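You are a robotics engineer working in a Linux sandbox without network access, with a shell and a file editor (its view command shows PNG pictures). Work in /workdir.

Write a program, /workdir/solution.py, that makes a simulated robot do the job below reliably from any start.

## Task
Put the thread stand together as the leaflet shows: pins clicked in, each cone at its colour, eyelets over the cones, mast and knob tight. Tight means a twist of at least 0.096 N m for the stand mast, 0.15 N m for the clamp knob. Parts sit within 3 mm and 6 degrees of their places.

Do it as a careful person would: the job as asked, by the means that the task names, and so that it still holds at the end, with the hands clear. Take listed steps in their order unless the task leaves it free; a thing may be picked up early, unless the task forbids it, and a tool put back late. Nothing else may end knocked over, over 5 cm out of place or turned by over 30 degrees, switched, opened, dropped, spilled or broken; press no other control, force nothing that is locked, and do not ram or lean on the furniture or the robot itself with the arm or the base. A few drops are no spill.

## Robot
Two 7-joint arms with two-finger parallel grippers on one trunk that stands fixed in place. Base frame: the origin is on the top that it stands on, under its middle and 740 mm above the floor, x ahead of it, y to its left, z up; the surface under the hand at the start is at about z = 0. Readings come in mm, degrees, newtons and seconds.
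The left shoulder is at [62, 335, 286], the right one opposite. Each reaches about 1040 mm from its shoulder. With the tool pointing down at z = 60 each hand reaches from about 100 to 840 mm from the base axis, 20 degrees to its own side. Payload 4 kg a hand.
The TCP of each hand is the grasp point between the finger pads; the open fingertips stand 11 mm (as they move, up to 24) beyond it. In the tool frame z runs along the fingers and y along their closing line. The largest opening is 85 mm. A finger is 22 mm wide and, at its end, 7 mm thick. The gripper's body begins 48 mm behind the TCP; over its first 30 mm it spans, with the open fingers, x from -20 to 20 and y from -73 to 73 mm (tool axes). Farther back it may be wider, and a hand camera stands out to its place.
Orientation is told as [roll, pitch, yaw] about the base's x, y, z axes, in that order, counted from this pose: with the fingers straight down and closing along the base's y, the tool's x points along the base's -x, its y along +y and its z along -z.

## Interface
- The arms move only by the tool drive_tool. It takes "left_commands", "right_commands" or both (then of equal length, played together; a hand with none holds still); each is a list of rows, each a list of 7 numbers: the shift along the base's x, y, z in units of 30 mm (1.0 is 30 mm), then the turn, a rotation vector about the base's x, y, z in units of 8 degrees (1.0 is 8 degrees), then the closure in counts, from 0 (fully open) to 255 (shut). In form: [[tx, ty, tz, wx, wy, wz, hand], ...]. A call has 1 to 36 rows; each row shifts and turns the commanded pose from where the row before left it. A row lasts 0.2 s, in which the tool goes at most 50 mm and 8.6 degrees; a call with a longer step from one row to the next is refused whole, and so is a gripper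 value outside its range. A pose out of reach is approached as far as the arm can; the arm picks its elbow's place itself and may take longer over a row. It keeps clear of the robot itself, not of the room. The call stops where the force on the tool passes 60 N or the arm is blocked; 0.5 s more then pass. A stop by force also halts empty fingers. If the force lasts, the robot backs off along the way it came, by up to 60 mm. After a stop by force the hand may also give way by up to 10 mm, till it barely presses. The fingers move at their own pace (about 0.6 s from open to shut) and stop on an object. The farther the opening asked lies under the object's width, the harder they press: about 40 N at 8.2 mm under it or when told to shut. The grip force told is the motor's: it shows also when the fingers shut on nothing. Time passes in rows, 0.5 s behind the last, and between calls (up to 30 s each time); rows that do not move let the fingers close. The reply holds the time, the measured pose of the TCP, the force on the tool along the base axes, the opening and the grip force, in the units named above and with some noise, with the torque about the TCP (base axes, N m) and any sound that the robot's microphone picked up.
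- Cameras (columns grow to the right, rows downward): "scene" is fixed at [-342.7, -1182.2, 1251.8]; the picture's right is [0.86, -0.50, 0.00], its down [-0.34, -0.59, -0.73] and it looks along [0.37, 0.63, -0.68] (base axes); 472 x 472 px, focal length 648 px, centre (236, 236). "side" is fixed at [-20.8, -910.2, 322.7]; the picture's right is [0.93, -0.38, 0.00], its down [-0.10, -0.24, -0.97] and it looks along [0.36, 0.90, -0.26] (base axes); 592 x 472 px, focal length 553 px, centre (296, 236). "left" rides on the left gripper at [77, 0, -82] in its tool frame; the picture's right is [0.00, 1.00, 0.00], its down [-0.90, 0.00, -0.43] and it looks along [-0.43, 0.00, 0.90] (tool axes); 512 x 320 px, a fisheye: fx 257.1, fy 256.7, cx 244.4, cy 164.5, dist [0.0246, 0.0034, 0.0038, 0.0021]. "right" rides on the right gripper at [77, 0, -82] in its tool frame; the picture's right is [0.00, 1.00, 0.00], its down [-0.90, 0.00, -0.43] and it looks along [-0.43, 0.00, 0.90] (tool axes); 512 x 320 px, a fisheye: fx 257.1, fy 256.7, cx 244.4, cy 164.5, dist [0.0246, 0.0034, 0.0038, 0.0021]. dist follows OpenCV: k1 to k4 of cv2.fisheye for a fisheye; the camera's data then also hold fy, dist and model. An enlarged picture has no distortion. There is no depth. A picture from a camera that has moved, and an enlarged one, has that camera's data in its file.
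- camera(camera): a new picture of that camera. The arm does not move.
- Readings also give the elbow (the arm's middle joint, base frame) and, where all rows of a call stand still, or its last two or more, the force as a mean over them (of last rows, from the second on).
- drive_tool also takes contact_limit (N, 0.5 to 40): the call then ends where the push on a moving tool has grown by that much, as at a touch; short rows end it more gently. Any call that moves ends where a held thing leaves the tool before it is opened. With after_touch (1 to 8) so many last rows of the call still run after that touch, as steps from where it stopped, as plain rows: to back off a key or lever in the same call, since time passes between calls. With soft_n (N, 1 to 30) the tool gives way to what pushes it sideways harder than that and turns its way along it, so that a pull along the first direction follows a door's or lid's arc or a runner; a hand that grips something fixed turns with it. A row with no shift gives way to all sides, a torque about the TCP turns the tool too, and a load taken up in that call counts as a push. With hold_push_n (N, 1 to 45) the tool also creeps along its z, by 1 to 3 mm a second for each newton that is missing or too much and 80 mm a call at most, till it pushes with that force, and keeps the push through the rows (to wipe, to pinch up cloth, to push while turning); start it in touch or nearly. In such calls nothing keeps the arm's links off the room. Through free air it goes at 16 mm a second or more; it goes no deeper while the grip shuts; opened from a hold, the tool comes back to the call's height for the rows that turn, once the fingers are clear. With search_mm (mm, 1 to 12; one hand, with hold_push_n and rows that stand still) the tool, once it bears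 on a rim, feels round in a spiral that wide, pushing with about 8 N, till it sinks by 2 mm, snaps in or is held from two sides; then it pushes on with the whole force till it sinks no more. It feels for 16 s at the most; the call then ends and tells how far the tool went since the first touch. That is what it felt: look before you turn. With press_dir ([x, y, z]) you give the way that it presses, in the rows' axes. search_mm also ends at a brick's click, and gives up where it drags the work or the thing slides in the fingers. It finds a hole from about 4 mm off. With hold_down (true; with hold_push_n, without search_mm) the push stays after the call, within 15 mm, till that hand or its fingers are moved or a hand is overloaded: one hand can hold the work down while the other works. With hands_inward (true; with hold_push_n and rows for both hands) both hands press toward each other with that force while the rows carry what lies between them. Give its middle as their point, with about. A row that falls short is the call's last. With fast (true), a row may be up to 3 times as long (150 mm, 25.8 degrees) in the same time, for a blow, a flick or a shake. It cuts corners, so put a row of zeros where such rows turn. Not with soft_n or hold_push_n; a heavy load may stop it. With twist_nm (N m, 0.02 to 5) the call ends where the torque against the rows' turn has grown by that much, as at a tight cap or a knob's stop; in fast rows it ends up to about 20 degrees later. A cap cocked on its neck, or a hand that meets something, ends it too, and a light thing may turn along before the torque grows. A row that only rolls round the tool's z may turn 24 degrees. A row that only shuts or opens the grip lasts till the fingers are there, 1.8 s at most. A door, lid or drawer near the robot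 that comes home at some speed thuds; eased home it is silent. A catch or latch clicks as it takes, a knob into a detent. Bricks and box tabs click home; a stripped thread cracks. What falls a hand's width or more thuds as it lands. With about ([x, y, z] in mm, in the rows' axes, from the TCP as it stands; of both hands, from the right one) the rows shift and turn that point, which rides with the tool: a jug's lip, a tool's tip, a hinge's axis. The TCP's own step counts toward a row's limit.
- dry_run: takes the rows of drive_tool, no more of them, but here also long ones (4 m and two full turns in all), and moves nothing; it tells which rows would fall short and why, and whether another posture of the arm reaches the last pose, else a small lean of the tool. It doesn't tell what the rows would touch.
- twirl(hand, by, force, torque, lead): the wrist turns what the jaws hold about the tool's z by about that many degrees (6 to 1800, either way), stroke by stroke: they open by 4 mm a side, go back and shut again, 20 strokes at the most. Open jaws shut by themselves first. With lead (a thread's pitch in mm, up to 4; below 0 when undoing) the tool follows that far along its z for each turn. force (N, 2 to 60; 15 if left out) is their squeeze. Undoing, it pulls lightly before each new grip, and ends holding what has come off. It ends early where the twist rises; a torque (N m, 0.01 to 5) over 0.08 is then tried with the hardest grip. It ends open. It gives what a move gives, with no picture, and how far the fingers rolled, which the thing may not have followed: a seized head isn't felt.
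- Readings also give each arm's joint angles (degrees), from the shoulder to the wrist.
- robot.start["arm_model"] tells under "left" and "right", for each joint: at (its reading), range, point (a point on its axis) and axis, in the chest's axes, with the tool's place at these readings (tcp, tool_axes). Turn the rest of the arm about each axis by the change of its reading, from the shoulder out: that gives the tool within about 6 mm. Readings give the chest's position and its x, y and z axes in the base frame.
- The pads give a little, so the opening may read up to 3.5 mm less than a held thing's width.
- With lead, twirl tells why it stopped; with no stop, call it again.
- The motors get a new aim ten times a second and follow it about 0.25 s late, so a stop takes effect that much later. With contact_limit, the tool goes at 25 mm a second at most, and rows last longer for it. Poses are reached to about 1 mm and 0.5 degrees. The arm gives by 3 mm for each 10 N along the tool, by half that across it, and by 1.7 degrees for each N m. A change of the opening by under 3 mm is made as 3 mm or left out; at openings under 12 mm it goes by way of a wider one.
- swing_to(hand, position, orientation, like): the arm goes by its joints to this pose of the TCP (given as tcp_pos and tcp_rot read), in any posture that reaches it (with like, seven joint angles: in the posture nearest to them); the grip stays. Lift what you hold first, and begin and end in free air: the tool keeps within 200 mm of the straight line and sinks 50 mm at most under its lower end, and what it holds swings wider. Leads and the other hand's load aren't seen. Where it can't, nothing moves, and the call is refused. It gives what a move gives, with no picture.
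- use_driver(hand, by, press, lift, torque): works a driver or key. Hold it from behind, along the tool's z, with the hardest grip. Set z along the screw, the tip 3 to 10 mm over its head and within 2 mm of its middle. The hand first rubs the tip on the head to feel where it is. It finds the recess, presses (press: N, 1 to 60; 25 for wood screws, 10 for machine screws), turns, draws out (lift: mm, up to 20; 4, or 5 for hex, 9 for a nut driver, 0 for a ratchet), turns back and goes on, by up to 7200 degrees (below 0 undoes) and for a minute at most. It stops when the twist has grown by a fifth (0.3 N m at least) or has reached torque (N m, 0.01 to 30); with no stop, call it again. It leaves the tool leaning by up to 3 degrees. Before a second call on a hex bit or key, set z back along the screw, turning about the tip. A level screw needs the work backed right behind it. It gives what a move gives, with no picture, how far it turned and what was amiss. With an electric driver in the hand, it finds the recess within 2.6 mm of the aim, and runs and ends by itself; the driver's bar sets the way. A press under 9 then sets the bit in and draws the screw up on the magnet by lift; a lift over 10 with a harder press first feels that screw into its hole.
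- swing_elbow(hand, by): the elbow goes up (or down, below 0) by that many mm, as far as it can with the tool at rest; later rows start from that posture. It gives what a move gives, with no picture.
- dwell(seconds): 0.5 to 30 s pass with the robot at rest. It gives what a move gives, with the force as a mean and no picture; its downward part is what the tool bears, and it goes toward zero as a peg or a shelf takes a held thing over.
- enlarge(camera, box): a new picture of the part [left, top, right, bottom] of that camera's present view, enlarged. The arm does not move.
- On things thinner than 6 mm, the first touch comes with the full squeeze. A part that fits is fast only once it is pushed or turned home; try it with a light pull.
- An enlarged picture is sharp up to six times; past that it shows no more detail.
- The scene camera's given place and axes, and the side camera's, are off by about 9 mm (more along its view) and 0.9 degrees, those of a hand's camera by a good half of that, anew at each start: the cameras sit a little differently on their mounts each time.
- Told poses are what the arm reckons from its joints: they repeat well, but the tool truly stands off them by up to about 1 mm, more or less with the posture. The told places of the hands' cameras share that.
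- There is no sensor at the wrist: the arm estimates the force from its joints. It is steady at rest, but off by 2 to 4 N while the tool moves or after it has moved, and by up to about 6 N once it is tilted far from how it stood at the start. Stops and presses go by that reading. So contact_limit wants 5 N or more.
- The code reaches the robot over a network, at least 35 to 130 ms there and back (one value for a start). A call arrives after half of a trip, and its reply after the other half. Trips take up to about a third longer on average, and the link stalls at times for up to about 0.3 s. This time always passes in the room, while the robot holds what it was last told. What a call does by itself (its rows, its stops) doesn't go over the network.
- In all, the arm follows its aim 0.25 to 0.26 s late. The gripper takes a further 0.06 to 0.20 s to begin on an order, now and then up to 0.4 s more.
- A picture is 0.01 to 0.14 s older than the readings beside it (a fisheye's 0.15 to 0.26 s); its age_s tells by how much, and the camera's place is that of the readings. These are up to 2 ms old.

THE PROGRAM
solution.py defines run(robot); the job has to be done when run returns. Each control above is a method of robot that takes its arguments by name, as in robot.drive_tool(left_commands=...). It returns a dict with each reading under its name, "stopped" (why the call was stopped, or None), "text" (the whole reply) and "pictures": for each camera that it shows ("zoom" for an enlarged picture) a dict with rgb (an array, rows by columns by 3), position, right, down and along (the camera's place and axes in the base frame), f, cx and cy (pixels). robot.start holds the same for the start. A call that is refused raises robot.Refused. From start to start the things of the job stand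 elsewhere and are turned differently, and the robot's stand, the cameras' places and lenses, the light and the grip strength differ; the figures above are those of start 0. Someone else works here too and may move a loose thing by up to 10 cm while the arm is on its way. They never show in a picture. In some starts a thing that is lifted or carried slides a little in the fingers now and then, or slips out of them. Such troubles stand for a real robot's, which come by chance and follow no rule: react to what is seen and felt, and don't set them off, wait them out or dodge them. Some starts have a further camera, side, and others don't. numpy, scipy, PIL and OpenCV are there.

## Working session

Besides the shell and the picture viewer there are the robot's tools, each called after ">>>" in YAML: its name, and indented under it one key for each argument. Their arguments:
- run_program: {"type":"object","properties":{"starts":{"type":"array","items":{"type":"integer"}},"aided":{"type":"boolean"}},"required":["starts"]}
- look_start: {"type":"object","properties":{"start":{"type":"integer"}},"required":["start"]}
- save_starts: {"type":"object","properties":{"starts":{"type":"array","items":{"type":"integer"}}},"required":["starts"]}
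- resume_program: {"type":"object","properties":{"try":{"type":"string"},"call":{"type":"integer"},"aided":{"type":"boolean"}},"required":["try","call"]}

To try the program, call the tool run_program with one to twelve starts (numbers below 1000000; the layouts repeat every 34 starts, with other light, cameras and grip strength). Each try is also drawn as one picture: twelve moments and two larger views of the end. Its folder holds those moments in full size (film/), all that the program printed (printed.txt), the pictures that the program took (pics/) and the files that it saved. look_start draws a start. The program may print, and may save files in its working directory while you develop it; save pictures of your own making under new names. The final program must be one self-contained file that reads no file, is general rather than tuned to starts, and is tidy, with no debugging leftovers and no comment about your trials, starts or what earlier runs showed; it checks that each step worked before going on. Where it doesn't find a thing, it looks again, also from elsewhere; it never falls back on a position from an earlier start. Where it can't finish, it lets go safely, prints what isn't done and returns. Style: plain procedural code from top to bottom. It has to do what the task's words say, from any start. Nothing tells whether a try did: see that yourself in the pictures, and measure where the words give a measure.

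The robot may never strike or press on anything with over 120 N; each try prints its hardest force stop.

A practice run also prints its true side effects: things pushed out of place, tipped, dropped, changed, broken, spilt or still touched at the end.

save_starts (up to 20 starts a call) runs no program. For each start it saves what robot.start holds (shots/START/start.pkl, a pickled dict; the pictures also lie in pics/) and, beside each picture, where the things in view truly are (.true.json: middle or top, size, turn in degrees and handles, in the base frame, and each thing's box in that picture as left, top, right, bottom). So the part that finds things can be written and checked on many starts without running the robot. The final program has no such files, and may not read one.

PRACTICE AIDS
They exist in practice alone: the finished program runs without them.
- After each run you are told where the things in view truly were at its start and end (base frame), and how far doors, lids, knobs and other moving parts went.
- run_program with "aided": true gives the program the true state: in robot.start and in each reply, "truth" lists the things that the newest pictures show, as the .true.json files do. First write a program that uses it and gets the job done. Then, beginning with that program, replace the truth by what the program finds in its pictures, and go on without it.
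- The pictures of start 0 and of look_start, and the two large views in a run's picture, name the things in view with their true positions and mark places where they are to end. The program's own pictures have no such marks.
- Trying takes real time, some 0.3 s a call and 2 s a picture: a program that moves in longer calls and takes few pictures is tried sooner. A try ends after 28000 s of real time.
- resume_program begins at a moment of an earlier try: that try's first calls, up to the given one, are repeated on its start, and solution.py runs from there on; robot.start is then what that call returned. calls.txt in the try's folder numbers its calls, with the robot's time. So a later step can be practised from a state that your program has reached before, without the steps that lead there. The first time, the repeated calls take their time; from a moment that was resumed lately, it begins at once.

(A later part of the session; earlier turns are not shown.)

```bash
cd /workdir && cat src/45_table.py src/50_space.py src/55_moves.py
```

```text
def ramp(values, start, end):
    return np.clip((values - start) / (end - start), 0.0, 1.0)


def tints(picture):
    """Per pixel, compared with the wooden top: how much redder, bluer and brighter it is, as logarithms."""
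    logs = np.log(cv2.GaussianBlur(picture["rgb"].astype(np.float32), (0, 0), 0.8) + 6.0)
    redder, bluer, brighter = logs[..., 0] - logs[..., 1], logs[..., 2] - logs[..., 1], logs[..., 1]
    wood = np.abs(redder - bluer - np.percentile(redder - bluer, 90)) < 0.15
    redder, bluer, brighter = (v - np.median(v[wood]) for v in (redder, bluer, brighter))
    wood = ((np.abs(redder) < 0.08) & (np.abs(bluer) < 0.08) & (brighter > -0.9)).astype(np.float32)
    total, weight = (cv2.GaussianBlur(cv2.resize(v, None, fx=0.125, fy=0.125, interpolation=cv2.INTER_AREA), (0, 0), 4.0)
                     for v in (wood * brighter, wood))
    return redder, bluer, brighter - cv2.resize(total / (weight + 1e-4), wood.shape[::-1])


def materials(picture):
    """For each kind of surface, how much each pixel looks like it."""
    redder, bluer, brighter = tints(picture)
    maps = {"red": ramp(redder, 0.3, 0.55), "green": ramp(-redder, 0.25, 0.4) * ramp(bluer, 0.25, 0.1),
            "yellow": ramp(-bluer, 0.2, 0.35) * ramp(redder, -0.25, -0.1), "blue": ramp(bluer, 0.45, 0.6)}
    maps["coloured"] = np.max(list(maps.values()), axis=0)
    maps["grey"] = np.maximum(ramp(bluer - redder, 0.1, 0.28), ramp(brighter, -0.8, -1.2)) * (1.0 - maps["coloured"])
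    maps["white"] = maps["grey"] * ramp(brighter, -0.35, -0.1)
    maps["dark"] = maps["grey"] * ramp(brighter, -0.15, -0.35)
    maps["wood"] = 1.0 - np.maximum(maps["grey"], maps["coloured"])
    size = int(0.18 * picture["f"])
    maps["shaded"] = maps["grey"] * ramp(cv2.morphologyEx(brighter, cv2.MORPH_BLACKHAT, np.ones((size, size), np.uint8)), 0.04, 0.14)
    maps["bare"] = maps["wood"] + maps["white"]
    maps["rack"] = maps["wood"] * ramp(redder - bluer - 0.3 * brighter, 0.05, 0.16)
    return maps


def table_view(job, pictures, low, high, known=np.zeros((0, 3))):
    """What the pictures show of a stretch of the table, but for the fingers and some known points, to be laid onto a grid."""
    x, y = np.meshgrid(np.arange(low[0], high[0], CELL), np.arange(low[1], high[1], CELL), indexing="ij")
    sights = []
    for picture in pictures:
        camera = camera_of(picture, job["mount"][picture["hand"]])
        fingers = out_of(picture["tool"], np.vstack([box_points(*box, 4.0) for box in gripper_boxes(picture["opening"])]))
        clear = np.ones(picture["rgb"].shape[:2], np.float32)
        for points, margin in ((fingers, 3.5), (known, 6.0)):
            points = points[(points - camera["place"]) @ camera["axes"][:, 2] > 10.0]
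            radii = margin * picture["f"] / np.linalg.norm(points - camera["place"], axis=1)
            for u, v, radius in np.c_[project(camera, points), radii].round().astype(int).tolist():
                cv2.circle(clear, (u, v), radius, 0.0, -1)
        clear[[0, -1]] = clear[:, [0, -1]] = 0.0
        sights.append({"camera": camera, "clear": clear, "maps": materials(picture), "pixels": {}})
    return {"pictures": pictures, "grid": np.stack([x, y, 0.0 * x], axis=-1), "sights": sights, "layers": {}}


def layer(view, material, height):
    """Over the grid: how far the pictures agree on the material at that height. One sight of wood shows it is empty."""
    if (material, height) not in view["layers"]:
        seen = []
        for sight in view["sights"]:
            if height not in sight["pixels"]:
                sight["pixels"][height] = project(sight["camera"], view["grid"] + height * UP).astype(np.float32)
            maps = [sight["maps"][material], sight["maps"]["wood"], np.ones_like(sight["clear"])]
            seen.append(sample(np.dstack(maps) * sight["clear"][..., None], sight["pixels"][height]))
        like, wood, count = np.sum(seen, axis=0).transpose(2, 0, 1)
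        if material in ("wood", "bare"):
            share = np.max(seen, axis=0)[..., 0]
        else:
            share = like / (0.7 * like + (0.7 if material == "rack" else 2.0) * np.abs(wood - like * (material == "rack"))
                            + 0.3 * count + 0.2)
        view["layers"][material, height] = share
    return view["layers"][material, height]


def match(view, patches, yaw):
    """Over the grid: how well a shape's patches of material are met with the shape resting there."""
    rows, columns = view["grid"].shape[:2]
    score = np.ones((rows, columns), np.float32)
    for material, points in patches:
        total = np.zeros_like(score)
        for x, y, z in points @ turn([0, 0, yaw]).T:
            i, j = round(x / CELL), round(y / CELL)
            if abs(i) < rows and abs(j) < columns:
                moved = layer(view, material, 4 * round(z / 4))[max(i, 0):rows + min(i, 0), max(j, 0):columns + min(j, 0)]
                total[max(-i, 0):rows - max(i, 0), max(-j, 0):columns - max(j, 0)] += moved
        score *= 0.05 + total / len(points)
    return score ** (1.0 / len(patches))


def stance(shape, tilt, floor):
    """A shape's pose when it rests at a tilt with its middle over the origin, and the patches that it shows then."""
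    if tilt == 0 and floor == 0:
        return upright(0, 0), shape["patches"]
    solid = shape["solid"] @ turn([0, tilt, 0]).T
    low, high = solid.min(axis=0), solid.max(axis=0)
    pose = (np.r_[-(low + high)[:2] / 2.0, floor - low[2]], turn([0, tilt, 0]))
    x, y = (high - low)[:2] / 2.0 + 9.0
    border = frame_edges([[-x, -y, floor], [x, -y, floor], [x, y, floor], [-x, y, floor]], 20)[:, :3]
    patches = [("shaded" if floor and material == "white" else material, out_of(pose, points)) for material, points in shape["patches"]]
    return pose, [patch for patch in patches if patch[0] != "wood"] + [("bare", border)]


def floor_under(job, points):
    """The height of what a thing would rest on at the points: the base's top or the table."""
    beside = np.abs(into(job["base"]["pose"], points) - [0.0, 14.0, 0.0]) - [165.0, 58.0, np.inf]
    return BASE_TOP * (beside.max(axis=-1) < 0.0)


def free_cells(job, view, shape, taken, floor):
    """The cells of the grid at which a shape could rest on this floor, away from the points already taken."""
    grid, taken = view["grid"], taken[(taken[:, 2] > floor) & (taken[:, 2] < floor + 60.0)]
    free = (floor_under(job, grid) > 0.0 if floor else np.ones(grid.shape[:2])).astype(np.uint8)
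    for i, j in np.unique(np.round((taken[:, :2] - grid[0, 0, :2]) / CELL).astype(int), axis=0).tolist():
        cv2.circle(free, (j, i), min(3, round(shape["solid"][:, 0].max() / CELL)), 0, -1)
    return free


def likely_places(view, patches, yaws, free):
    """The few poses on free cells at which the patches are best met, with their scores."""
    scores = np.array([match(view, patches, yaw) for yaw in yaws])
    best, places = scores.max(axis=0), []
    for _ in range(4):
        i, j = np.unravel_index((best * free).argmax(), best.shape)
        places.append(((view["grid"][i, j], turn([0, 0, yaws[scores[:, i, j].argmax()]])), float(best[i, j] * free[i, j])))
        cv2.circle(free, (int(j), int(i)), 6, 0, -1)
    return [(pose, score) for pose, score in places if score > max(0.7 * places[0][1], 0.1)]


def fit_on_table(job, pictures, shape, pose, width, screens=()):
    """Seek the shape's edges within a width round a pose and fit them. Gives the pose and the share of edges met."""
    turning = "round" not in shape or abs(pose[1][2, 2]) < 0.99
    freedoms, shifts = TURNING_ON_TABLE if turning else ON_TABLE, np.linspace(-width, width, 13 if turning else 21)
    pose = search_pose(job, pictures, shape, pose, freedoms, [shifts, shifts, shifts[::2] / 3.0][:len(freedoms)], screens)
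    return refine_pose(job, pictures, shape, pose, freedoms, screens, 0.3 + width / 5.0)


def fit_freely(job, pictures, shape, pose, width, screens=()):
    """The same, but where that leaves many edges unmet, the shape may also lean or lie higher."""
    level = fit_on_table(job, pictures, shape, pose, width, screens)
    free = level
    for reach in (7.0, 4.0) if level[1] < 0.8 else ():
        free = refine_pose(job, pictures, shape, free[0], np.eye(6), screens, reach)
    sunk = min(0.0, out_of(free[0], shape["solid"])[:, 2].min())
    return max(level, (shifted(free[0], -sunk * UP), 0.85 * free[1]), key=lambda entry: entry[1])


def spot(job, view, kind, taken, fallen=False):
    """Where a thing of this kind stands or, if it may have fallen, lies. Gives the pose and how sure that is (0 to 1)."""
    shape, found = SHAPES[kind], [(None, 0.0)]
    for tilt, floor in itertools.product(shape["tilts"], (0.0, BASE_TOP)) if fallen else [(0, 0.0)]:
        resting, patches = stance(shape, tilt, floor)
        yaws = [0.0] if "round" in shape and tilt % 180 == 0 else np.arange(-180.0, 180.0, 3.0)
        for place, score in likely_places(view, patches, yaws, free_cells(job, view, shape, taken, floor)):
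            for end_over_end in (0.0, 180.0) if tilt % 180 else (0.0,):
                pose = joined(place, joined(upright(0, 0, 0, end_over_end), resting))
                pose, share = (fit_freely if fallen else fit_on_table)(job, view["pictures"], shape, pose, 15.0 if "cone" in kind else 9.0)
                found.append((pose, score * share / shape.get("plainness", 1.0)))
    return max(found, key=lambda entry: entry[1])


CELL = 4.0


def pose_of(job, thing):
    """A thing's pose in the base frame. It is kept relative to what bears it: the table, the stand or a hand."""
    if thing["on"] in HANDS:
        return joined(tool_pose(job, thing["on"]), thing["pose"])
    if thing["on"] == "stand":
        return joined(job["base"]["pose"], thing["pose"])
    return thing["pose"]


def seated(job, seat=None):
    """What is on the stand, or at one of its seats."""
    return [thing for thing in job["things"] if thing["on"] == "stand"
            and (seat is None or np.linalg.norm(thing["pose"][0][:2] - seat[:2]) < 10.0)]


def held_by(job, hand):
    return next((thing for thing in job["things"] if thing["on"] == hand), None)


def other(hand):
    return HANDS[hand == "left"]


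def tube(start, end, radius):
    """Points on the skin of a rod."""
    axis = line(start, end, 20.0)
    across = np.linalg.svd(axis[:1, 3:])[2][1:]
    return (axis[:, None, :3] + ring(radius, 0, 4 + int(radius / 4))[:, :2] @ across).reshape(-1, 3)


def trunk_points(job):
    """The robot's own post and the columns of its arms."""
    parts = [tube([0, 0, 0], [0, 0, 75], 52), box_points([-105, -35, 75], [85, 35, 110], 12), tube([15, 0, 110], [-215, 0, 900], 26)]
    return np.vstack(parts + [tube(shoulder * [1, 1, 0], shoulder + 50 * UP, 48) for shoulder in job["shoulder"].values()])


def arm_points(job, hand, pose, elbow):
    wrist = pose[0] - WRIST * pose[1][:, 2]
    corners = np.vstack([box_points(block[:3], block[3:6], 25) for block in hand_blocks(85.0)])
    return np.vstack([out_of(pose, corners), tube(pose[0] - 75 * pose[1][:, 2], wrist, 44),
                      tube(wrist, elbow, 46), tube(elbow, job["shoulder"][hand], 48)])


def obstacles(job, without=(), arm=None):
    """Points of all that stands about, but for some things, and with an arm where it is now."""
    parts = [out_of(pose_of(job, thing), SHAPES[thing["kind"]]["solid"]) for thing in job["things"]
             if thing["on"] in ("table", "rack", "stand") and not any(thing is left_out for left_out in without)]
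    if arm:
        parts.append(arm_points(job, arm, tool_pose(job, arm), np.array(job["now"][arm + "_elbow"])))
    return np.vstack(parts + [trunk_points(job)])


def hand_blocks(opening):
    """The hand in the tool's frame, one block a row: low corner, high corner and a radius added round the z axis."""
    behind = [[-54, -16, -118, -30, 16, -82, 0], [0, 0, -140, 0, 0, -75, 38], [40, -14, -116, 101, 14, -80, 0],
              [0, -46, -163, 81, 46, -139, 0], [0, 0, -355, 0, 0, -139, 45]]
    return np.vstack([np.pad(gripper_boxes(opening).reshape(-1, 6), [(0, 0), (0, 1)]), behind])


def gap_to_blocks(blocks, points):
    """The least distance from the points to the blocks, up to 60 mm."""
    low, high = (blocks[:, :3] - blocks[:, 6:]).min(axis=0), (blocks[:, 3:6] + blocks[:, 6:]).max(axis=0)
    points = points[((points > low - 60.0) & (points < high + 60.0)).all(axis=1)][:, None]
    beyond = np.maximum(np.maximum(blocks[:, :3] - points, points - blocks[:, 3:6]), 0.0)
    aside = np.maximum(np.hypot(beyond[..., 0], beyond[..., 1]) - blocks[:, 6], 0.0)
    return float(np.hypot(aside, beyond[..., 2]).min(initial=60.0))


def clearance(job, pose, opening, points, load=None, floor=0.0):
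    """How far the hand and its load keep from the points, the walls and (but for the fingertips) the floor under them."""
    blocks = hand_blocks(opening)
    gap = gap_to_blocks(blocks, into(pose, points))
    if load:
        gap = min(gap, gap_to_blocks(SHAPES[load["kind"]]["blocks"], into(joined(pose, load["pose"]), points)))
    for normal, level in [(-UP, -floor), *job["walls"]]:
        way = normal @ pose[1]
        far = np.maximum(blocks[2:, :3] * way, blocks[2:, 3:6] * way).sum(axis=1) + blocks[2:, 6] * math.hypot(*way[:2])
        gap = min(gap, level - normal @ pose[0] - far.max())
    return gap


def posture(job, hand, pose):
    """The arm with its elbow on top: its joint angles, the elbow's place, and the slack (mm) to the limits of its reach."""
    shoulder = job["shoulder"][hand]
    span = pose[0] - WRIST * pose[1][:, 2] - shoulder
    reach, radius, bearing = np.linalg.norm(span), math.hypot(*span[:2]), heading(span)
    lift, fold = np.degrees(np.arccos(np.clip([(UPPER_ARM ** 2 + reach ** 2 - FOREARM ** 2) / (2 * UPPER_ARM * reach),
                                               (reach ** 2 - UPPER_ARM ** 2 - FOREARM ** 2) / (2 * UPPER_ARM * FOREARM)], -1, 1)))
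    lean = heading([span[2], radius]) - lift
    hand_axes = (turn([0, 0, bearing]) @ turn([0, lean + fold, 0])).T @ pose[1]
    swivel = (heading(hand_axes[:, 2] + [1e-3, 0, 0]) + 90.0) % 180.0 - 90.0
    hand_axes = turn([0, 0, -swivel]) @ hand_axes
    bend = heading(hand_axes[[2, 0], 2])
    roll = wrap(heading((turn([0, -bend, 0]) @ hand_axes)[:, 0]) + 180.0)
    slack = min(reach - 252.0, 715.0 - reach, radius - 150.0, 3 * min(110.0 - abs(bend), 145.0 - abs(roll), 150.0 - abs(bearing)))
    elbow = shoulder + UPPER_ARM * (turn([0, 0, bearing]) @ turn([0, lean, 0]))[:, 2]
    return np.array([-bearing, lean, 0.0, fold, swivel, bend, roll]), elbow, slack


def polar(job, hand, pose):
    """A tool pose as the arm's column sees it: the wrist's bearing, radius and height, then twist, pitch and roll."""
    wrist = pose[0] - WRIST * pose[1][:, 2]
    away = wrist - job["shoulder"][hand]
    yaw, pitch, roll = tool_angles(pose[1])
    return np.array([heading(away), math.hypot(*away[:2]), wrist[2], wrap(yaw - heading(away) - 180.0), pitch, roll])


def from_polar(job, hand, bearing, radius, height, twist=0.0, pitch=0.0, roll=0.0):
    axes = tool_axes(bearing + 180.0 + twist, pitch, roll)
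    x, y = job["shoulder"][hand][:2] + radius * turn([0, 0, bearing])[:2, 0]
    return np.array([x, y, height]) + WRIST * axes[:, 2], axes


def arcs(job, hand, stops):
    """Poses a row apart through some polar stops: round the arm's column and never through the wrist's end stop."""
    poses = []
    for a, b in zip(stops, stops[1:]):
        span = np.abs(b - a)
        shift = np.linalg.norm([span[0] * (max(a[1], b[1]) + 100.0) / 57.3, span[1], span[2]]) + 2.0 * span[4]
        count = math.ceil(max(shift / 38.0, (abs(b[0] + b[3] - a[0] - a[3]) + span[4] + span[5]) / 7.8) - 1e-3)
        poses += [from_polar(job, hand, *(a + (b - a) * k / count)) for k in range(1, count + 1)]
    return poses


def route(job, hand, goal):
    """The lowest way to the goal that keeps clear of everything."""
    start, load = aimed_pose(job, hand), held_by(job, hand)
    points, opening = obstacles(job, arm=other(hand)), job["now"][hand + "_opening"]
    a, b = polar(job, hand, start), polar(job, hand, goal)
    wanted = min(32.0, *(clearance(job, pose, opening, points, load) for pose in (start, goal))) - 2.0
    tightest = min(0.0, posture(job, hand, start)[2], posture(job, hand, goal)[2]) - 4.0
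    best = (min(wanted, 6.0) - 0.1, None)
    for height in [None, *np.arange(min(a[2], b[2]), 900.0, 35.0)]:
        for radius in [None] if height is None else [None, 330.0, 470.0]:
            stops = [a, b]
            if height is not None:
                widest = np.interp(height, [300.0, 500.0, 600.0, 700.0, 800.0, 900.0], [710.0, 660.0, 570.0, 470.0, 340.0, 160.0])
                tops = [np.r_[stop[0], min(stop[1], widest), height, stop[3:]] for stop in (a, b)]
                middles = [np.r_[top[0], min(radius, widest), top[2:]] for top in tops] if radius else []
                stops = [a, tops[0], *middles, tops[1], b]
            poses, gap = arcs(job, hand, stops) or [goal], 60.0
            for pose in poses:
                gap = min(gap, clearance(job, pose, opening, points, load) if posture(job, hand, pose)[2] > tightest else -99.0)
                if gap <= best[0]:
                    break
            if gap >= wanted:
                return poses
            best = max(best, (gap, poses), key=lambda entry: entry[0])
    if best[1] is None:
        job["shunned"][hand].append(goal)
        raise Mishap(f"the {hand} hand has no clear way")
    return best[1]


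def strain(job, hand, poses, opening, points, floor=0.0, limit=np.inf):
    """A cost for working at these poses: low where the arm is at ease and the hand has room, endless where it cannot."""
    postures = [posture(job, hand, pose) for pose in poses]
    if min(slack for _, _, slack in postures) < 0.0:
        return np.inf
    across = np.sign(job["shoulder"][hand][1])
    cost = max((joints[6] / 45.0) ** 2 + (joints[4] / 20.0) ** 2 + ((joints[3] - 95.0) / 30.0) ** 4
               + (max(across * joints[0] - 55.0, 0.0) / 5.0) ** 2 for joints, _, _ in postures)
    for place, axes in job["shunned"][hand]:
        cost += max((np.linalg.norm(pose[0] - place) < 80.0) * (12.0 + 25.0 * (np.sum(pose[1] * axes) > 2.6)) for pose in poses)
    gap = 25.0
    for pose in poses:
        if cost + (25.0 - gap) ** 2 / 6.0 >= limit or gap < 3.0:
            break
        gap = min(gap, clearance(job, pose, opening, points, floor=floor))
    return cost + (25.0 - gap) ** 2 / 6.0 if gap >= 3.0 else np.inf


def easiest(job, hand, options, opening, points, floor=0.0, limit=np.inf):
    """Of some lists of poses, the one with the least strain (None if none stays under the limit), and that strain."""
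    best = (None, limit)
    for poses in sorted(options, key=lambda poses: abs(polar(job, hand, poses[0])[3])):
        cost = strain(job, hand, poses, opening, points, floor, best[1])
        best = (poses, cost) if cost < best[1] else best
    return best


def check_hold(job, hand, reply):
    """Notice when what the hand held has gone."""
    thing = held_by(job, hand)
    if thing is None:
        return
    pose = pose_of(job, thing)
    if "left the tool" in (reply["stopped"] or ""):
        reply = drive(job, hand, [], still=4)
    if reply[hand + "_opening"] < 3.0 or reply[hand + "_gripper_force"] < 0.7:
        thing.update(pose=pose, on=None)
        raise Mishap(f"the {thing['kind']} slipped out of the {hand} hand")


def lead(job, hand, poses, **options):
    """Drive and check that it went through. Tells whether it ended early at a touch, where one was allowed."""
    reply = drive(job, hand, poses, **options)
    check_hold(job, hand, reply)
    if "contact_limit" in options:
        return bool(reply["stopped"])
    miss = relative(poses[-1], tool_pose(job, hand))
    if reply["stopped"] or max(np.linalg.norm(miss[0]), 100.0 * np.linalg.norm(miss[1] - np.eye(3))) > 6.0:
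        job["shunned"][hand].append(poses[-1])
        raise Mishap(f"the {hand} hand did not get there: {reply['stopped'] or 'it fell short'}")
    return False


def nudge(job, hand, shift, **options):
    return lead(job, hand, [shifted(aimed_pose(job, hand), shift)], **options)


def travel(job, hand, goal):
    """Go to a pose by a clear way, straight up first from a tight spot, and come to rest."""
    job["aim"][hand] = None
    start, points = tool_pose(job, hand), obstacles(job, arm=other(hand))
    rises = [rise for rise in np.arange(0.0, 161.0, 20.0) if rise == 0.0 or posture(job, hand, shifted(start, rise * UP))[2] > -10.0]
    gaps = [min(12.0, clearance(job, shifted(start, rise * UP), job["now"][hand + "_opening"], points, held_by(job, hand))) for rise in rises]
    if max(gaps) > gaps[0]:
        nudge(job, hand, rises[int(np.argmax(gaps))] * UP, step=10.0)
    lead(job, hand, route(job, hand, goal), still=REST)


def settle(job, hand, pose, point=np.zeros(3)):
    """Correct the tool, which is near the pose, till a point in its frame is where that pose puts it."""
    for _ in range(4):
        miss = out_of(tool_pose(job, hand), point) - out_of(pose, point)
        if np.linalg.norm(miss * [1.0, 1.0, 0.5]) < 0.35:
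            return
        job["aim"][hand] = shifted(pose, miss)
        lead(job, hand, [pose], still=2)


def ease_arm(job, hand):
    """Bring an elbow that has wandered aside back on top, high above the table."""
    if abs(job["now"][hand + "_joint angles"][2]) > 28.0 and not held_by(job, hand):
        bearing = np.clip(polar(job, hand, aimed_pose(job, hand))[0], -20.0, 20.0)
        pose = from_polar(job, hand, bearing, 340.0, 740.0)
        make_room(job, hand, [pose])
        travel(job, hand, pose)
        joints = posture(job, hand, pose)[0] * job["mirror"][hand]
        call(job, "swing_to", hand=hand, position=pose[0].tolist(), orientation=list(tool_angles(pose[1])[::-1]), like=joints.tolist())
        job["aim"][hand] = None


def make_room(job, hand, poses):
    """Park the other hand where it is well clear of this arm at these poses."""
    idle, here = other(hand), tool_pose(job, other(hand))
    busy = cKDTree(np.vstack([arm_points(job, hand, pose, posture(job, hand, pose)[1]) for pose in poses]))
    outward = np.sign(job["shoulder"][idle][1])
    parks = [from_polar(job, idle, outward * bearing, 290.0, 780.0) for bearing in (10.0, 35.0, 60.0, 85.0, 0.0)]
    parks = [pose for pose in parks if clearance(job, pose, 85.0, obstacles(job, arm=hand)) > 25.0]
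    arms = [arm_points(job, idle, pose, posture(job, idle, pose)[1]) for pose in parks]
    *crowding, now = (np.exp(-busy.query(points)[0] / 40.0).sum()
                      for points in arms + [arm_points(job, idle, here, np.array(job["now"][idle + "_elbow"]))])
    if parks and (here[0][2] < 400.0 or outward * polar(job, idle, here)[0] < -2.0 or now > 1.1 * min(crowding) + 0.6):
        travel(job, idle, next(pose for pose, crowd in zip(parks, crowding) if crowd < 1.05 * min(crowding) + 0.3))


REST = 4
```

```bash
cd /workdir && cat src/60_search.py src/65_grip.py src/68_plan.py
```

```text
def screens_for(job, thing):
    """The turned parts near a thing that may hide some of it, and the wood round the foot of what stands in the rack."""
    place = pose_of(job, thing)[0]
    screens = [(SHAPES[near["kind"]], pose_of(job, near)) for near in job["things"]
               if near is not thing and near["on"] and "round" in SHAPES[near["kind"]]
               and np.linalg.norm((pose_of(job, near)[0] - place)[:2]) < 250.0]
    return screens + [(RACK_WOOD, upright(*place[:2]))] * (thing["on"] == "rack")


def raise_hands(job):
    """Lift both hands, untwist the wrists and bring each in front of its own column."""
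    for hand in HANDS:
        place, axes = tool_pose(job, hand)
        drive(job, hand, [(np.r_[place[:2], max(place[2], 430.0)], axes)])
    for hand in HANDS:
        place, axes = aimed_pose(job, hand)
        roll = (job["now"][hand + "_joint angles"] * job["mirror"][hand])[6]
        drive(job, hand, [(place, turn([0, 0, roll * k / 4]) @ axes) for k in (1, 2, 3)])
        drive(job, hand, arcs(job, hand, [polar(job, hand, aimed_pose(job, hand)), np.array([0.0, 300.0, 780.0, 0, 0, 0])]))


def empty_hands(job):
    """The hands that hold nothing, with their fingers set to open wide on the next move."""
    hands = [hand for hand in HANDS if not held_by(job, hand)]
    job["closure"].update(dict.fromkeys(hands, 0.0))
    return hands


def overview(job, variant):
    """Pictures of the whole table from high above; each variant is taken from other places."""
    swing, twist = ((0.0, 0.0), (-14.0, 65.0), (-28.0, -65.0))[variant % 3]
    pictures = []
    for hand in empty_hands(job):
        ease_arm(job, hand)
        outward = np.sign(job["shoulder"][hand][1])
        poses = [from_polar(job, hand, outward * (bearing + swing), radius, 735.0, twist, pitch if variant % 3 == 0 else 0.0)
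                 for bearing, radius, pitch in ((0, 300, 0), (0, 435, 20), (-28, 462, 20), (-55, 352, 0))]
        if variant % 3:
            poses = [from_polar(job, hand, outward * 25.0, 290.0, 700.0, twist)] + poses
        make_room(job, hand, poses)
        for pose in poses:
            if clearance(job, pose, 85.0, obstacles(job)) > 20.0:
                with contextlib.suppress(Mishap):
                    travel(job, hand, pose)
                    pictures.append(take_picture(job, hand))
    return pictures


def take_stock(job, view, things, least=0.55):
    """Seek the things in a view of the table. Those that are found stand on the table from then on."""
    for thing in things:
        thing["on"] = None
    for thing in things:
        pose, sure = spot(job, view, thing["kind"], obstacles(job))
        if sure > least:
            thing.update(pose=pose, on="table")


def table_walls(view):
    """The far edges of the table, beyond which there may be walls, as outward normals and distances."""
    wood = cv2.morphologyEx((layer(view, "wood", 0) > 0.7).astype(np.uint8), cv2.MORPH_OPEN, np.ones((7, 7), np.uint8))
    _, labels, sizes, _ = cv2.connectedComponentsWithStats(wood)
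    top = view["grid"][labels == 1 + sizes[1:, cv2.CC_STAT_AREA].argmax()]
    slant = cv2.minAreaRect(top[:, :2].astype(np.float32))[2]
    walls = [(normal, (top @ normal).max()) for normal in (turn([0, 0, slant + 90 * k])[:, 0] for k in range(4))]
    return [(normal, level + 10.0) for normal, level in walls if level > 300.0 and normal[0] > -0.5]


def calibrate(job, hand):
    """Look at the base from many sides, near and far, to learn how this hand's camera sits."""
    base, pictures = job["base"], []
    middle, along = out_of(base["pose"], np.array([0, 14, 20.0])), base["pose"][1][:, 0]
    bearing = heading(middle - job["shoulder"][hand])
    views = [(middle + offset * along, tool_axes(bearing + 180.0 + twist, pitch), distance) for offset, twist, distance, pitch in (
        (0, 0, 300, 0), (70, -80, 260, 0), (-70, -80, 160, 0), (0, 0, 150, 0), (0, 0, 200, -22), (70, 80, 160, 0), (-70, 80, 260, 0), (0, 0, 280, 15))]
    views = [(aim, (aim - distance * axes[:, 2], axes)) for aim, axes, distance in views]
    views = [(aim, pose) for aim, pose in views if posture(job, hand, pose)[2] > 0.0 and clearance(job, pose, 85.0, obstacles(job)) > 30.0]
    if len(views) < 3:
        raise Mishap(f"the {hand} hand cannot get a good look at the base")
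    make_room(job, hand, [pose for _, pose in views])
    for aim, pose in views:
        travel(job, hand, pose)
        pictures.append(take_picture(job, hand, aim + np.outer([-60, 60], along), 70))
    pose = base["pose"]
    for count in (1, 3, len(pictures)):
        pose, miss = fit_mount(job, hand, pictures[:count], pose)
    if miss > 1.5:
        raise Mishap(f"the {hand} camera's pictures of the base do not agree")
    base["pose"] = pose


def mark_colours(view, base):
    """The colours of the base's marks, in the order of its seats."""
    cells = [(out_of(base, box_points([x - 8, -38.5, BASE_TOP], [x + 8, -38.5, BASE_TOP], 4.0)) - view["grid"][0, 0]) / CELL for x in SEATS]
    return max(itertools.permutations(COLOURS), key=lambda colours: sum(
        sample(layer(view, colour, BASE_TOP), mark[None, :, 1::-1]).mean() for colour, mark in zip(colours, cells)))


def survey(job, variant):
    """Calibrate both cameras and find everything on the table."""
    pictures = overview(job, variant)
    fixtures = [thing for thing in job["things"] if thing["kind"] in ("base", "leaflet", "rack")]
    view = table_view(job, pictures, *TABLE_REACH)
    job["walls"] = table_walls(view)
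    take_stock(job, view, fixtures, 0.1)
    if job["base"]["on"] is None:
        raise Mishap("the base is not to be seen")
    for hand in HANDS[::-1]:
        calibrate(job, hand)
    view = table_view(job, pictures, *TABLE_REACH)
    job["walls"] = table_walls(view)
    take_stock(job, view, [thing for thing in job["things"] if thing["kind"] not in ("pin", "mast")])
    if any(thing["on"] is None for thing in fixtures):
        raise Mishap("the base, the rack or the leaflet is not to be seen")
    job["colours"] = mark_colours(view, job["base"]["pose"])
    racked = [thing for thing in job["things"] if thing["kind"] in ("pin", "mast")]
    for thing, x in zip(racked, (*RACK_PINS, RACK_MAST)):
        home = joined(fixtures[2]["pose"], upright(x, 0, 6))
        thing.update(pose=home, home=home, on="rack")


def look_round(job, point, reach):
    """A view of the table within some reach of a point, from up to three sides, with all that is known left out of it."""
    point, points, tours = point * [1.0, 1.0, 0.0], obstacles(job), []
    for hand in empty_hands(job):
        bearing, tour = heading(point - job["shoulder"][hand]), []
        for twist in (-95.0, 0.0, 95.0):
            turns = [turn([0, 0, bearing]) @ turn([0, -lean, 0]) @ tool_axes(180.0 + twist) for lean in (0.0, -15.0, 15.0, -30.0, 30.0)]
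            options = [[(point + axes @ [aside, 0.0, -distance], axes)] for axes in turns for distance, aside in ((230, 50), (320, 60), (270, 0))]
            tour.append(easiest(job, hand, options, 85.0, points))
        tours.append((sum(min(cost, 100.0) for _, cost in tour), hand, [poses[0] for poses, _ in tour if poses]))
    pictures = []
    for _, hand, poses in sorted(tours, key=lambda tour: tour[0]):
        for pose in poses if len(pictures) < 2 else []:
            with contextlib.suppress(Mishap):
                ease_arm(job, hand)
                make_room(job, hand, poses)
                travel(job, hand, pose)
                pictures.append(take_picture(job, hand, point + 15.0 * UP, reach))
    return table_view(job, pictures, point - reach, point + reach, obstacles(job, [job["base"]])) if pictures else None


def middle_of(kind, pose):
    solid = out_of(pose, SHAPES[kind]["solid"])
    return (solid.min(axis=0) + solid.max(axis=0)) / 2.0


def seek_near(job, thing, point, seat):
    """Seek a thing round a point: in its hole of the rack, at its seat, or however it came to rest. Tells whether it was found."""
    kind, size = thing["kind"], np.ptp(SHAPES[thing["kind"]]["solid"], axis=0).max() / 2.0
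    guesses = [(thing["home"], "rack")] if "home" in thing else []
    guesses += [] if seat is None else [(joined(job["base"]["pose"], upright(*seat)), "stand")]
    for reach, least in ((150.0 + size, 0.85), (50.0 + size, 0.5)):
        view = look_round(job, point, reach)
        if view is None:
            return False
        for pose, on in guesses:
            thing.update(pose=pose, on=None)
            screens = screens_for(job, thing) + [(RACK_WOOD, upright(*pose[0][:2]))] * (on == "rack")
            found, share = fit_freely(job, view["pictures"], SHAPES[kind], pose, 4.0, screens)
            if np.linalg.norm((pose[0] - point)[:2]) < 150.0 and share > 0.55 and np.linalg.norm(found[0] - pose[0]) < 8.0:
                thing.update(pose=pose if on == "rack" else upright(*seat), on=on)
                return True
        pose, sure = spot(job, view, kind, obstacles(job), kind != "base")
        thing["pose"] = pose if sure > 0.25 else upright(*point)
        if sure > least and (least < 0.8 or pose[1][2, 2] > 0.999):
            thing["on"] = "table"
            return True
        if sure <= 0.25:
            return False
        point, guesses = middle_of(kind, pose), []
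    return False


def find_again(job, thing, seat=None):
    """Seek a thing that is not where it was: round its last place first, then all over the table from new places."""
    if thing["pose"] is not None and seek_near(job, thing, middle_of(thing["kind"], thing["pose"]), seat):
        return
    for _ in range(2):
        job["overviews"] += 1
        view = table_view(job, overview(job, job["overviews"]), *TABLE_REACH, obstacles(job, [job["base"]]))
        taken = obstacles(job)
        for _ in range(2):
            pose, sure = spot(job, view, thing["kind"], taken, thing["pose"] is not None and thing["kind"] != "base")
            if sure < 0.25:
                break
            if seek_near(job, thing, middle_of(thing["kind"], pose), None):
                return
            taken = np.vstack([taken, out_of(pose, SHAPES[thing["kind"]]["solid"])])
    raise Mishap(f"the {thing['kind']} is not to be found")


def look_at(job, hand, thing, width, least):
    """Fit a resting thing in an enlarged picture. It counts as lost if too little of it is there."""
    shape, screens = SHAPES[thing["kind"]], screens_for(job, thing)
    picture = take_picture(job, hand, out_of(thing["pose"], shape["solid"]), width + 4.0)
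    pose, share = fit_on_table(job, [picture], shape, thing["pose"], width, screens)
    if share < least:
        thing["on"] = None
        raise Mishap(f"the {thing['kind']} is not where it was")
    if thing is job["base"] and share > 0.7:
        pose, _ = refine_pose(job, [picture], shape, pose, np.eye(6)[[0, 1, 2, 5]], screens, 1.5)
    thing["pose"] = pose


def find_ring(job, hand, centre, radius, width):
    """The middle of a level ring-shaped edge near a point, or None."""
    picture = take_picture(job, hand, centre, radius + width + 8.0)
    pose, share = fit_on_table(job, [picture], {"edges": circle([0, 0, 0], radius, 40), "round": True}, upright(*centre), width)
    return pose[0] if share > 0.6 else None


def confirm(job, hand, thing):
    """Check that a thing is at its seat. Gives its pose as seen, in the stand's frame."""
    shape, pose = SHAPES[thing["kind"]], pose_of(job, thing)
    picture = take_picture(job, hand, out_of(pose, shape["solid"]), 12.0)
    seen, share = fit_freely(job, [picture], shape, pose, 3.0, screens_for(job, thing))
    if share < 0.5:
        thing.update(pose=pose, on=None)
        raise Mishap(f"the {thing['kind']} is not to be seen at its seat")
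    return relative(job["base"]["pose"], seen)


TABLE_REACH = ((-200.0, -720.0), (940.0, 720.0))
RACK_WOOD = {"profile": [(20, 0), (20, 32)]}


def fit_held(job, picture, kind, grip):
    """How a thing sits in the hand, also after sliding or tipping in the fingers, and the share of its edges met.

    Of two fits that meet as many edges, the one nearer to how it sat before is believed."""
    tool, shape = picture["tool"], SHAPES[kind]
    was = joined(tool, grip)
    squash = tool[1] @ np.diag([1.0, min(1.0, picture["opening"] / 57.5) if kind == "pad" else 1.0, 1.0]) @ tool[1].T
    was, pinch = (was[0], squash @ was[1]), out_of(tool, np.array([0.0, 0.0, 12.0]))
    across, aside, down = np.pad([np.cross(UP, tool[1][:, 1]), tool[1][:, 1], -UP], [(0, 0), (0, 3)])
    tips = [] if kind == "knob" else [about(axis, pinch, was) for axis in (tool[1][:, 1], np.cross(was[1][:, 2], tool[1][:, 1]))]
    swing, count = (2.4, 7) if kind not in ("bar", "pad") and was[1][2, 2] > 0.9 else (30.0, 31)
    sought = np.array([aside, down, across, *tips[:1]])
    grids = [np.linspace(-2.0, 2.0, 9), np.linspace(-2.0, 2.0, 7), [-2.0, 0.0, 2.0], np.linspace(-swing, swing, count)]
    best = (was, 0.0, -1.0)
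    for slide in (None, *np.arange(0.0, 37.0, 4.0), -4.0, -8.0):
        pose = was if slide is None else search_pose(job, [picture], shape, nudged(was, slide * down), sought, grids[:len(sought)])
        for freedoms in ([aside, down, *tips], [across, aside, down, *tips], [across, aside, down, *tips]):
            pose, share = refine_pose(job, [picture], shape, pose, np.array(freedoms), reach=1.5)
            strayed = (out_of(pose, into(was, pinch)) - pinch) @ across[:3]
            tipped = np.degrees(np.linalg.norm(pose[1][:, 2] - was[1][:, 2])) / swing
            belief = share + 0.04 * (across is freedoms[0]) - 0.008 * strayed ** 2 - 0.15 * tipped ** 2 - 0.04 * bool(slide)
            best = max(best, (pose, share, belief), key=lambda entry: entry[2])
        if best[1] > 0.87:
            break
    axes = Rotation.from_matrix(np.linalg.inv(squash) @ best[0][1]).as_matrix()
    return relative(tool, (best[0][0], axes)), best[1]


def measure_grip(job, hand):
    """Look how the held thing sits in the hand now."""
    thing = held_by(job, hand)
    solid = out_of(pose_of(job, thing), SHAPES[thing["kind"]]["solid"])
    picture = take_picture(job, hand, np.vstack([solid, solid - 20.0 * UP]), 8.0)
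    grip, share = fit_held(job, picture, thing["kind"], thing["pose"])
    if share > 0.55:
        thing["pose"] = grip


def grip_of(thing):
    return GRIPS[thing["kind"].split()[-1]]


def held_as(thing, tool):
    """A resting thing's pose in the tool's frame. A pin's ends are alike: the one nearer the hand counts as its top."""
    grip = relative(tool, thing["pose"])
    return joined(grip, (100.0 * UP, turn([180, 0, 0]))) if thing["kind"] == "pin" and grip[1][2, 2] > 0.0 else grip


def level_pitch(grip):
    """The pitch of the tool at which what it holds stands upright."""
    return heading([-grip[1][2, 2], grip[1][0, 2]])


def holding_pose(target, grip):
    """The tool's pose that brings a thing, held at the grip's pose in the tool's frame, to the target."""
    axes = target[1] @ grip[1].T
    return target[0] - axes @ grip[0], axes


def grasp_pose(point, depth, width, yaw, pitch):
    """The tool's pose that pinches a point with the fingertips some depth under it. Leaning, it uses their low corner."""
    axes, lean = tool_axes(yaw, pitch), math.radians(abs(pitch))
    inward = min(11.0, depth / max(2.0 * math.sin(lean), 1e-6))
    contact = [-np.sign(pitch) * (11.0 - inward), 0.0, fingertip(width) - (depth - inward * math.sin(lean)) / math.cos(lean)]
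    return point - axes @ contact, axes


def pick_options(job, thing, pitch):
    """Ways to take a thing, in groups that hold it alike, each with the floor under the fingers.

    A way is the tool's pose in the grip, lifted, and on the approach."""
    grip, shape, pose = grip_of(thing), SHAPES[thing["kind"]], pose_of(job, thing)
    standing, bearing = pose[1][2, 2] > 0.8, heading(pose[1][:, 2 if "round" in shape else 1])
    yaw_groups = [np.arange(0.0, 360.0, 15.0)] if "round" in shape and abs(pose[1][2, 2]) > 0.99 else [[bearing], [bearing + 180.0]]
    groups = []
    for contact, yaws in itertools.product([grip["contact"]] if standing else grip["lying"], yaw_groups):
        point = out_of(pose, np.array([0.0, grip["aside"], contact]))
        floor = floor_under(job, point)
        depth = min(grip["depth"], point[2] - floor - 1.5) if standing else min(14.0, point[2] - floor - 0.5)
        grasps = [grasp_pose(point, depth, grip["width"], yaw, pitch) for yaw in yaws]
        if depth > 2.0 and gap_to_blocks(hand_blocks(grip["open"]), into(grasps[0], out_of(pose, shape["solid"]))) > 2.0:
            groups.append((floor, [[grasp, shifted(grasp, LIFT * UP), *(shifted(grasp, 32.0 * UP - back * grasp[1][:, 2]) for back in (0, 35, 70))]
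                                   for grasp in grasps]))
    return groups


def shortfall(thing, grip, seat):
    """How far above its seat a thing must be let go, so that the pin through it does not meet the hand."""
    pin = SHAPES["pin"]["solid"] + [0, 0, 5.0 - seat[2]] if grip_of(thing)["entry"] == PIN_TOP else np.zeros((0, 3))
    return next(short for short in np.arange(0.0, 200.0) if gap_to_blocks(hand_blocks(85.0), out_of(grip, pin - short * UP)) > 3.0)


def seat_options(job, thing, grip, seat):
    """Ways to seat a held thing: for each the tool's pose as it lets go, as the thing enters, and above the whole stand."""
    target, entry = joined(job["base"]["pose"], upright(*seat)), grip_of(thing)["entry"]
    above = max(entry, *(part["pose"][0][2] + SHAPES[part["kind"]]["blocks"][:, 5].max() for part in seated(job) + [job["base"]]))
    rises = (shortfall(thing, grip, seat), entry - seat[2] + HOVER, above - seat[2] + 35.0)
    yaws = np.arange(0.0, 360.0, 15.0) if "round" in SHAPES[thing["kind"]] else [0.0]
    poses = [holding_pose((target[0], turn([0, 0, yaw]) @ target[1]), grip) for yaw in yaws]
    return [[shifted(pose, rise * UP) for rise in rises] for pose in poses]


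def table_options(job, hand, thing, grip, pitch):
    """Ways to put a held thing down on a free spot of the table: for each the tool's pose there and above."""
    taken, options = cKDTree(obstacles(job, [thing])[:, :2]), []
    spots = np.array([from_polar(job, hand, bearing, radius, WRIST)[0] for bearing in range(-60, 61, 10) for radius in range(280, 561, 40)])
    room = np.min([taken.query(spots[:, :2])[0].clip(max=140.0), *(level - spots @ normal - 40.0 for normal, level in job["walls"])], axis=0)
    for spot_at in spots[np.argsort(0.05 * np.linalg.norm(spots - pose_of(job, thing)[0], axis=1) - room)[:12:3]]:
        for yaw in np.arange(0.0, 360.0, 30.0):
            axes = tool_axes(yaw, pitch)
            solid = out_of(grip, SHAPES[thing["kind"]]["solid"]) @ axes.T
            place = spot_at - np.r_[solid[:, :2].mean(axis=0), solid[:, 2].min()]
            if taken.query((solid + place)[::3, :2])[0].min() > 25.0:
                options.append([(place, axes), (place + LIFT * UP, axes)])
    return options


def lean_cost(pitch):
    return 5.0 * (abs(pitch) > 3.0) + 0.4 * abs(pitch) + (pitch / 12.0) ** 2 + 0.15 * max(0.0, -pitch)


def plan_place(job, hand, thing, grip, seat, limit=np.inf):
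    """The best way (or None) to bring a held thing to its seat or, with no seat, to the table, and the strain of that.

    On the table it is to stand as nearly upright as the hand can turn it, but a rod that was lying is laid down again."""
    pitch = level = level_pitch(grip)
    rod, opening = thing["kind"] in RODS, grip_of(thing)["open"] - 4.0
    if seat is None:
        pitch = level - 90.0 * np.sign(level) if rod and abs(level) > 20.0 else np.clip(level, -45.0, 65.0)
        cost = lean_cost(pitch) + 3.0 * abs(level - pitch) * (not rod)
    else:
        cost = lean_cost(level) + (0.0 if abs(level) < grip_of(thing)["lean"] + 4.0 else 60.0 if rod and abs(level) < 72.0 else np.inf)
    if cost >= limit:
        return None, np.inf
    if seat is None:
        poses, more = easiest(job, hand, table_options(job, hand, thing, grip, pitch), opening, obstacles(job, [thing]), 0.0, limit - cost)
    else:
        points = obstacles(job, [thing, job["base"]] + seated(job, seat))
        poses, more = easiest(job, hand, seat_options(job, thing, grip, seat), opening, points, BASE_TOP, limit - cost)
    return poses, cost + more


def plan(job, thing, seat):
    """The least strain with which a thing is taken and placed, and the hand and the two ways for that."""
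    best = (np.inf, None, None, None)
    if seat is not None and thing["kind"] not in RODS and thing["pose"][1][2, 2] < 0.8:
        return best
    points = {0.0: obstacles(job, [thing]), BASE_TOP: obstacles(job, [thing, job["base"]])}
    for pitch in sorted(np.arange(-70.0, 71.0, 5.0), key=lean_cost):
        cost = lean_cost(pitch)
        for (floor, group), hand in itertools.product(pick_options(job, thing, pitch) if cost < best[0] else [], HANDS):
            picking, more = easiest(job, hand, group, grip_of(thing)["open"], points[floor], floor, best[0] - cost)
            placing, last = plan_place(job, hand, thing, held_as(thing, picking[0]), seat, best[0] - cost - more) if picking else (None, 0.0)
            if placing:
                best = (cost + more + last, hand, picking, placing)
    return best


PIN_TOP, HOVER, LIFT = 105.0, 3.5, 95.0
RODS = ("pin", "mast")
GRIPS = {kind: dict(zip(("contact", "depth", "aside", "lying", "width", "open", "shut", "lean", "entry", "ring", "dip"), values)) for kind, values in {
    "pin": (82.0, 18.5, 0.0, (30.0, 44.0, 56.0, 70.0), 8.0, 28.0, 0.0, 15.0, BASE_TOP, 4.5, 8.0),
    "pad": (6.5, 5.0, 0.0, (4.5,), 53.5, 74.0, 52.2, 40.0, PIN_TOP, 3.0, 5.5),
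    "insert": (12.0, 6.0, 0.0, (10.0,), 34.0, 54.0, 0.0, 40.0, PIN_TOP, 3.0, 8.0),
    "cone": (58.0, 6.0, 0.0, (42.0, 56.0), 46.8, 68.0, 0.0, 40.0, PIN_TOP, None, 8.0),
    "mast": (180.0, 22.4, 0.0, (120.0, 150.0), 16.0, 36.0, 0.0, 0.0, 34.0, 3.0, 7.0),
    "bar": (6.0, 4.5, -24.3, (5.0,), 14.0, 36.0, 0.0, 30.0, 242.0, 2.1, 8.0),
    "knob": (10.0, 6.5, 0.0, (8.0,), 25.6, 48.0, 0.0, 0.0, 242.0, 2.1, 5.0)}.items()}
```

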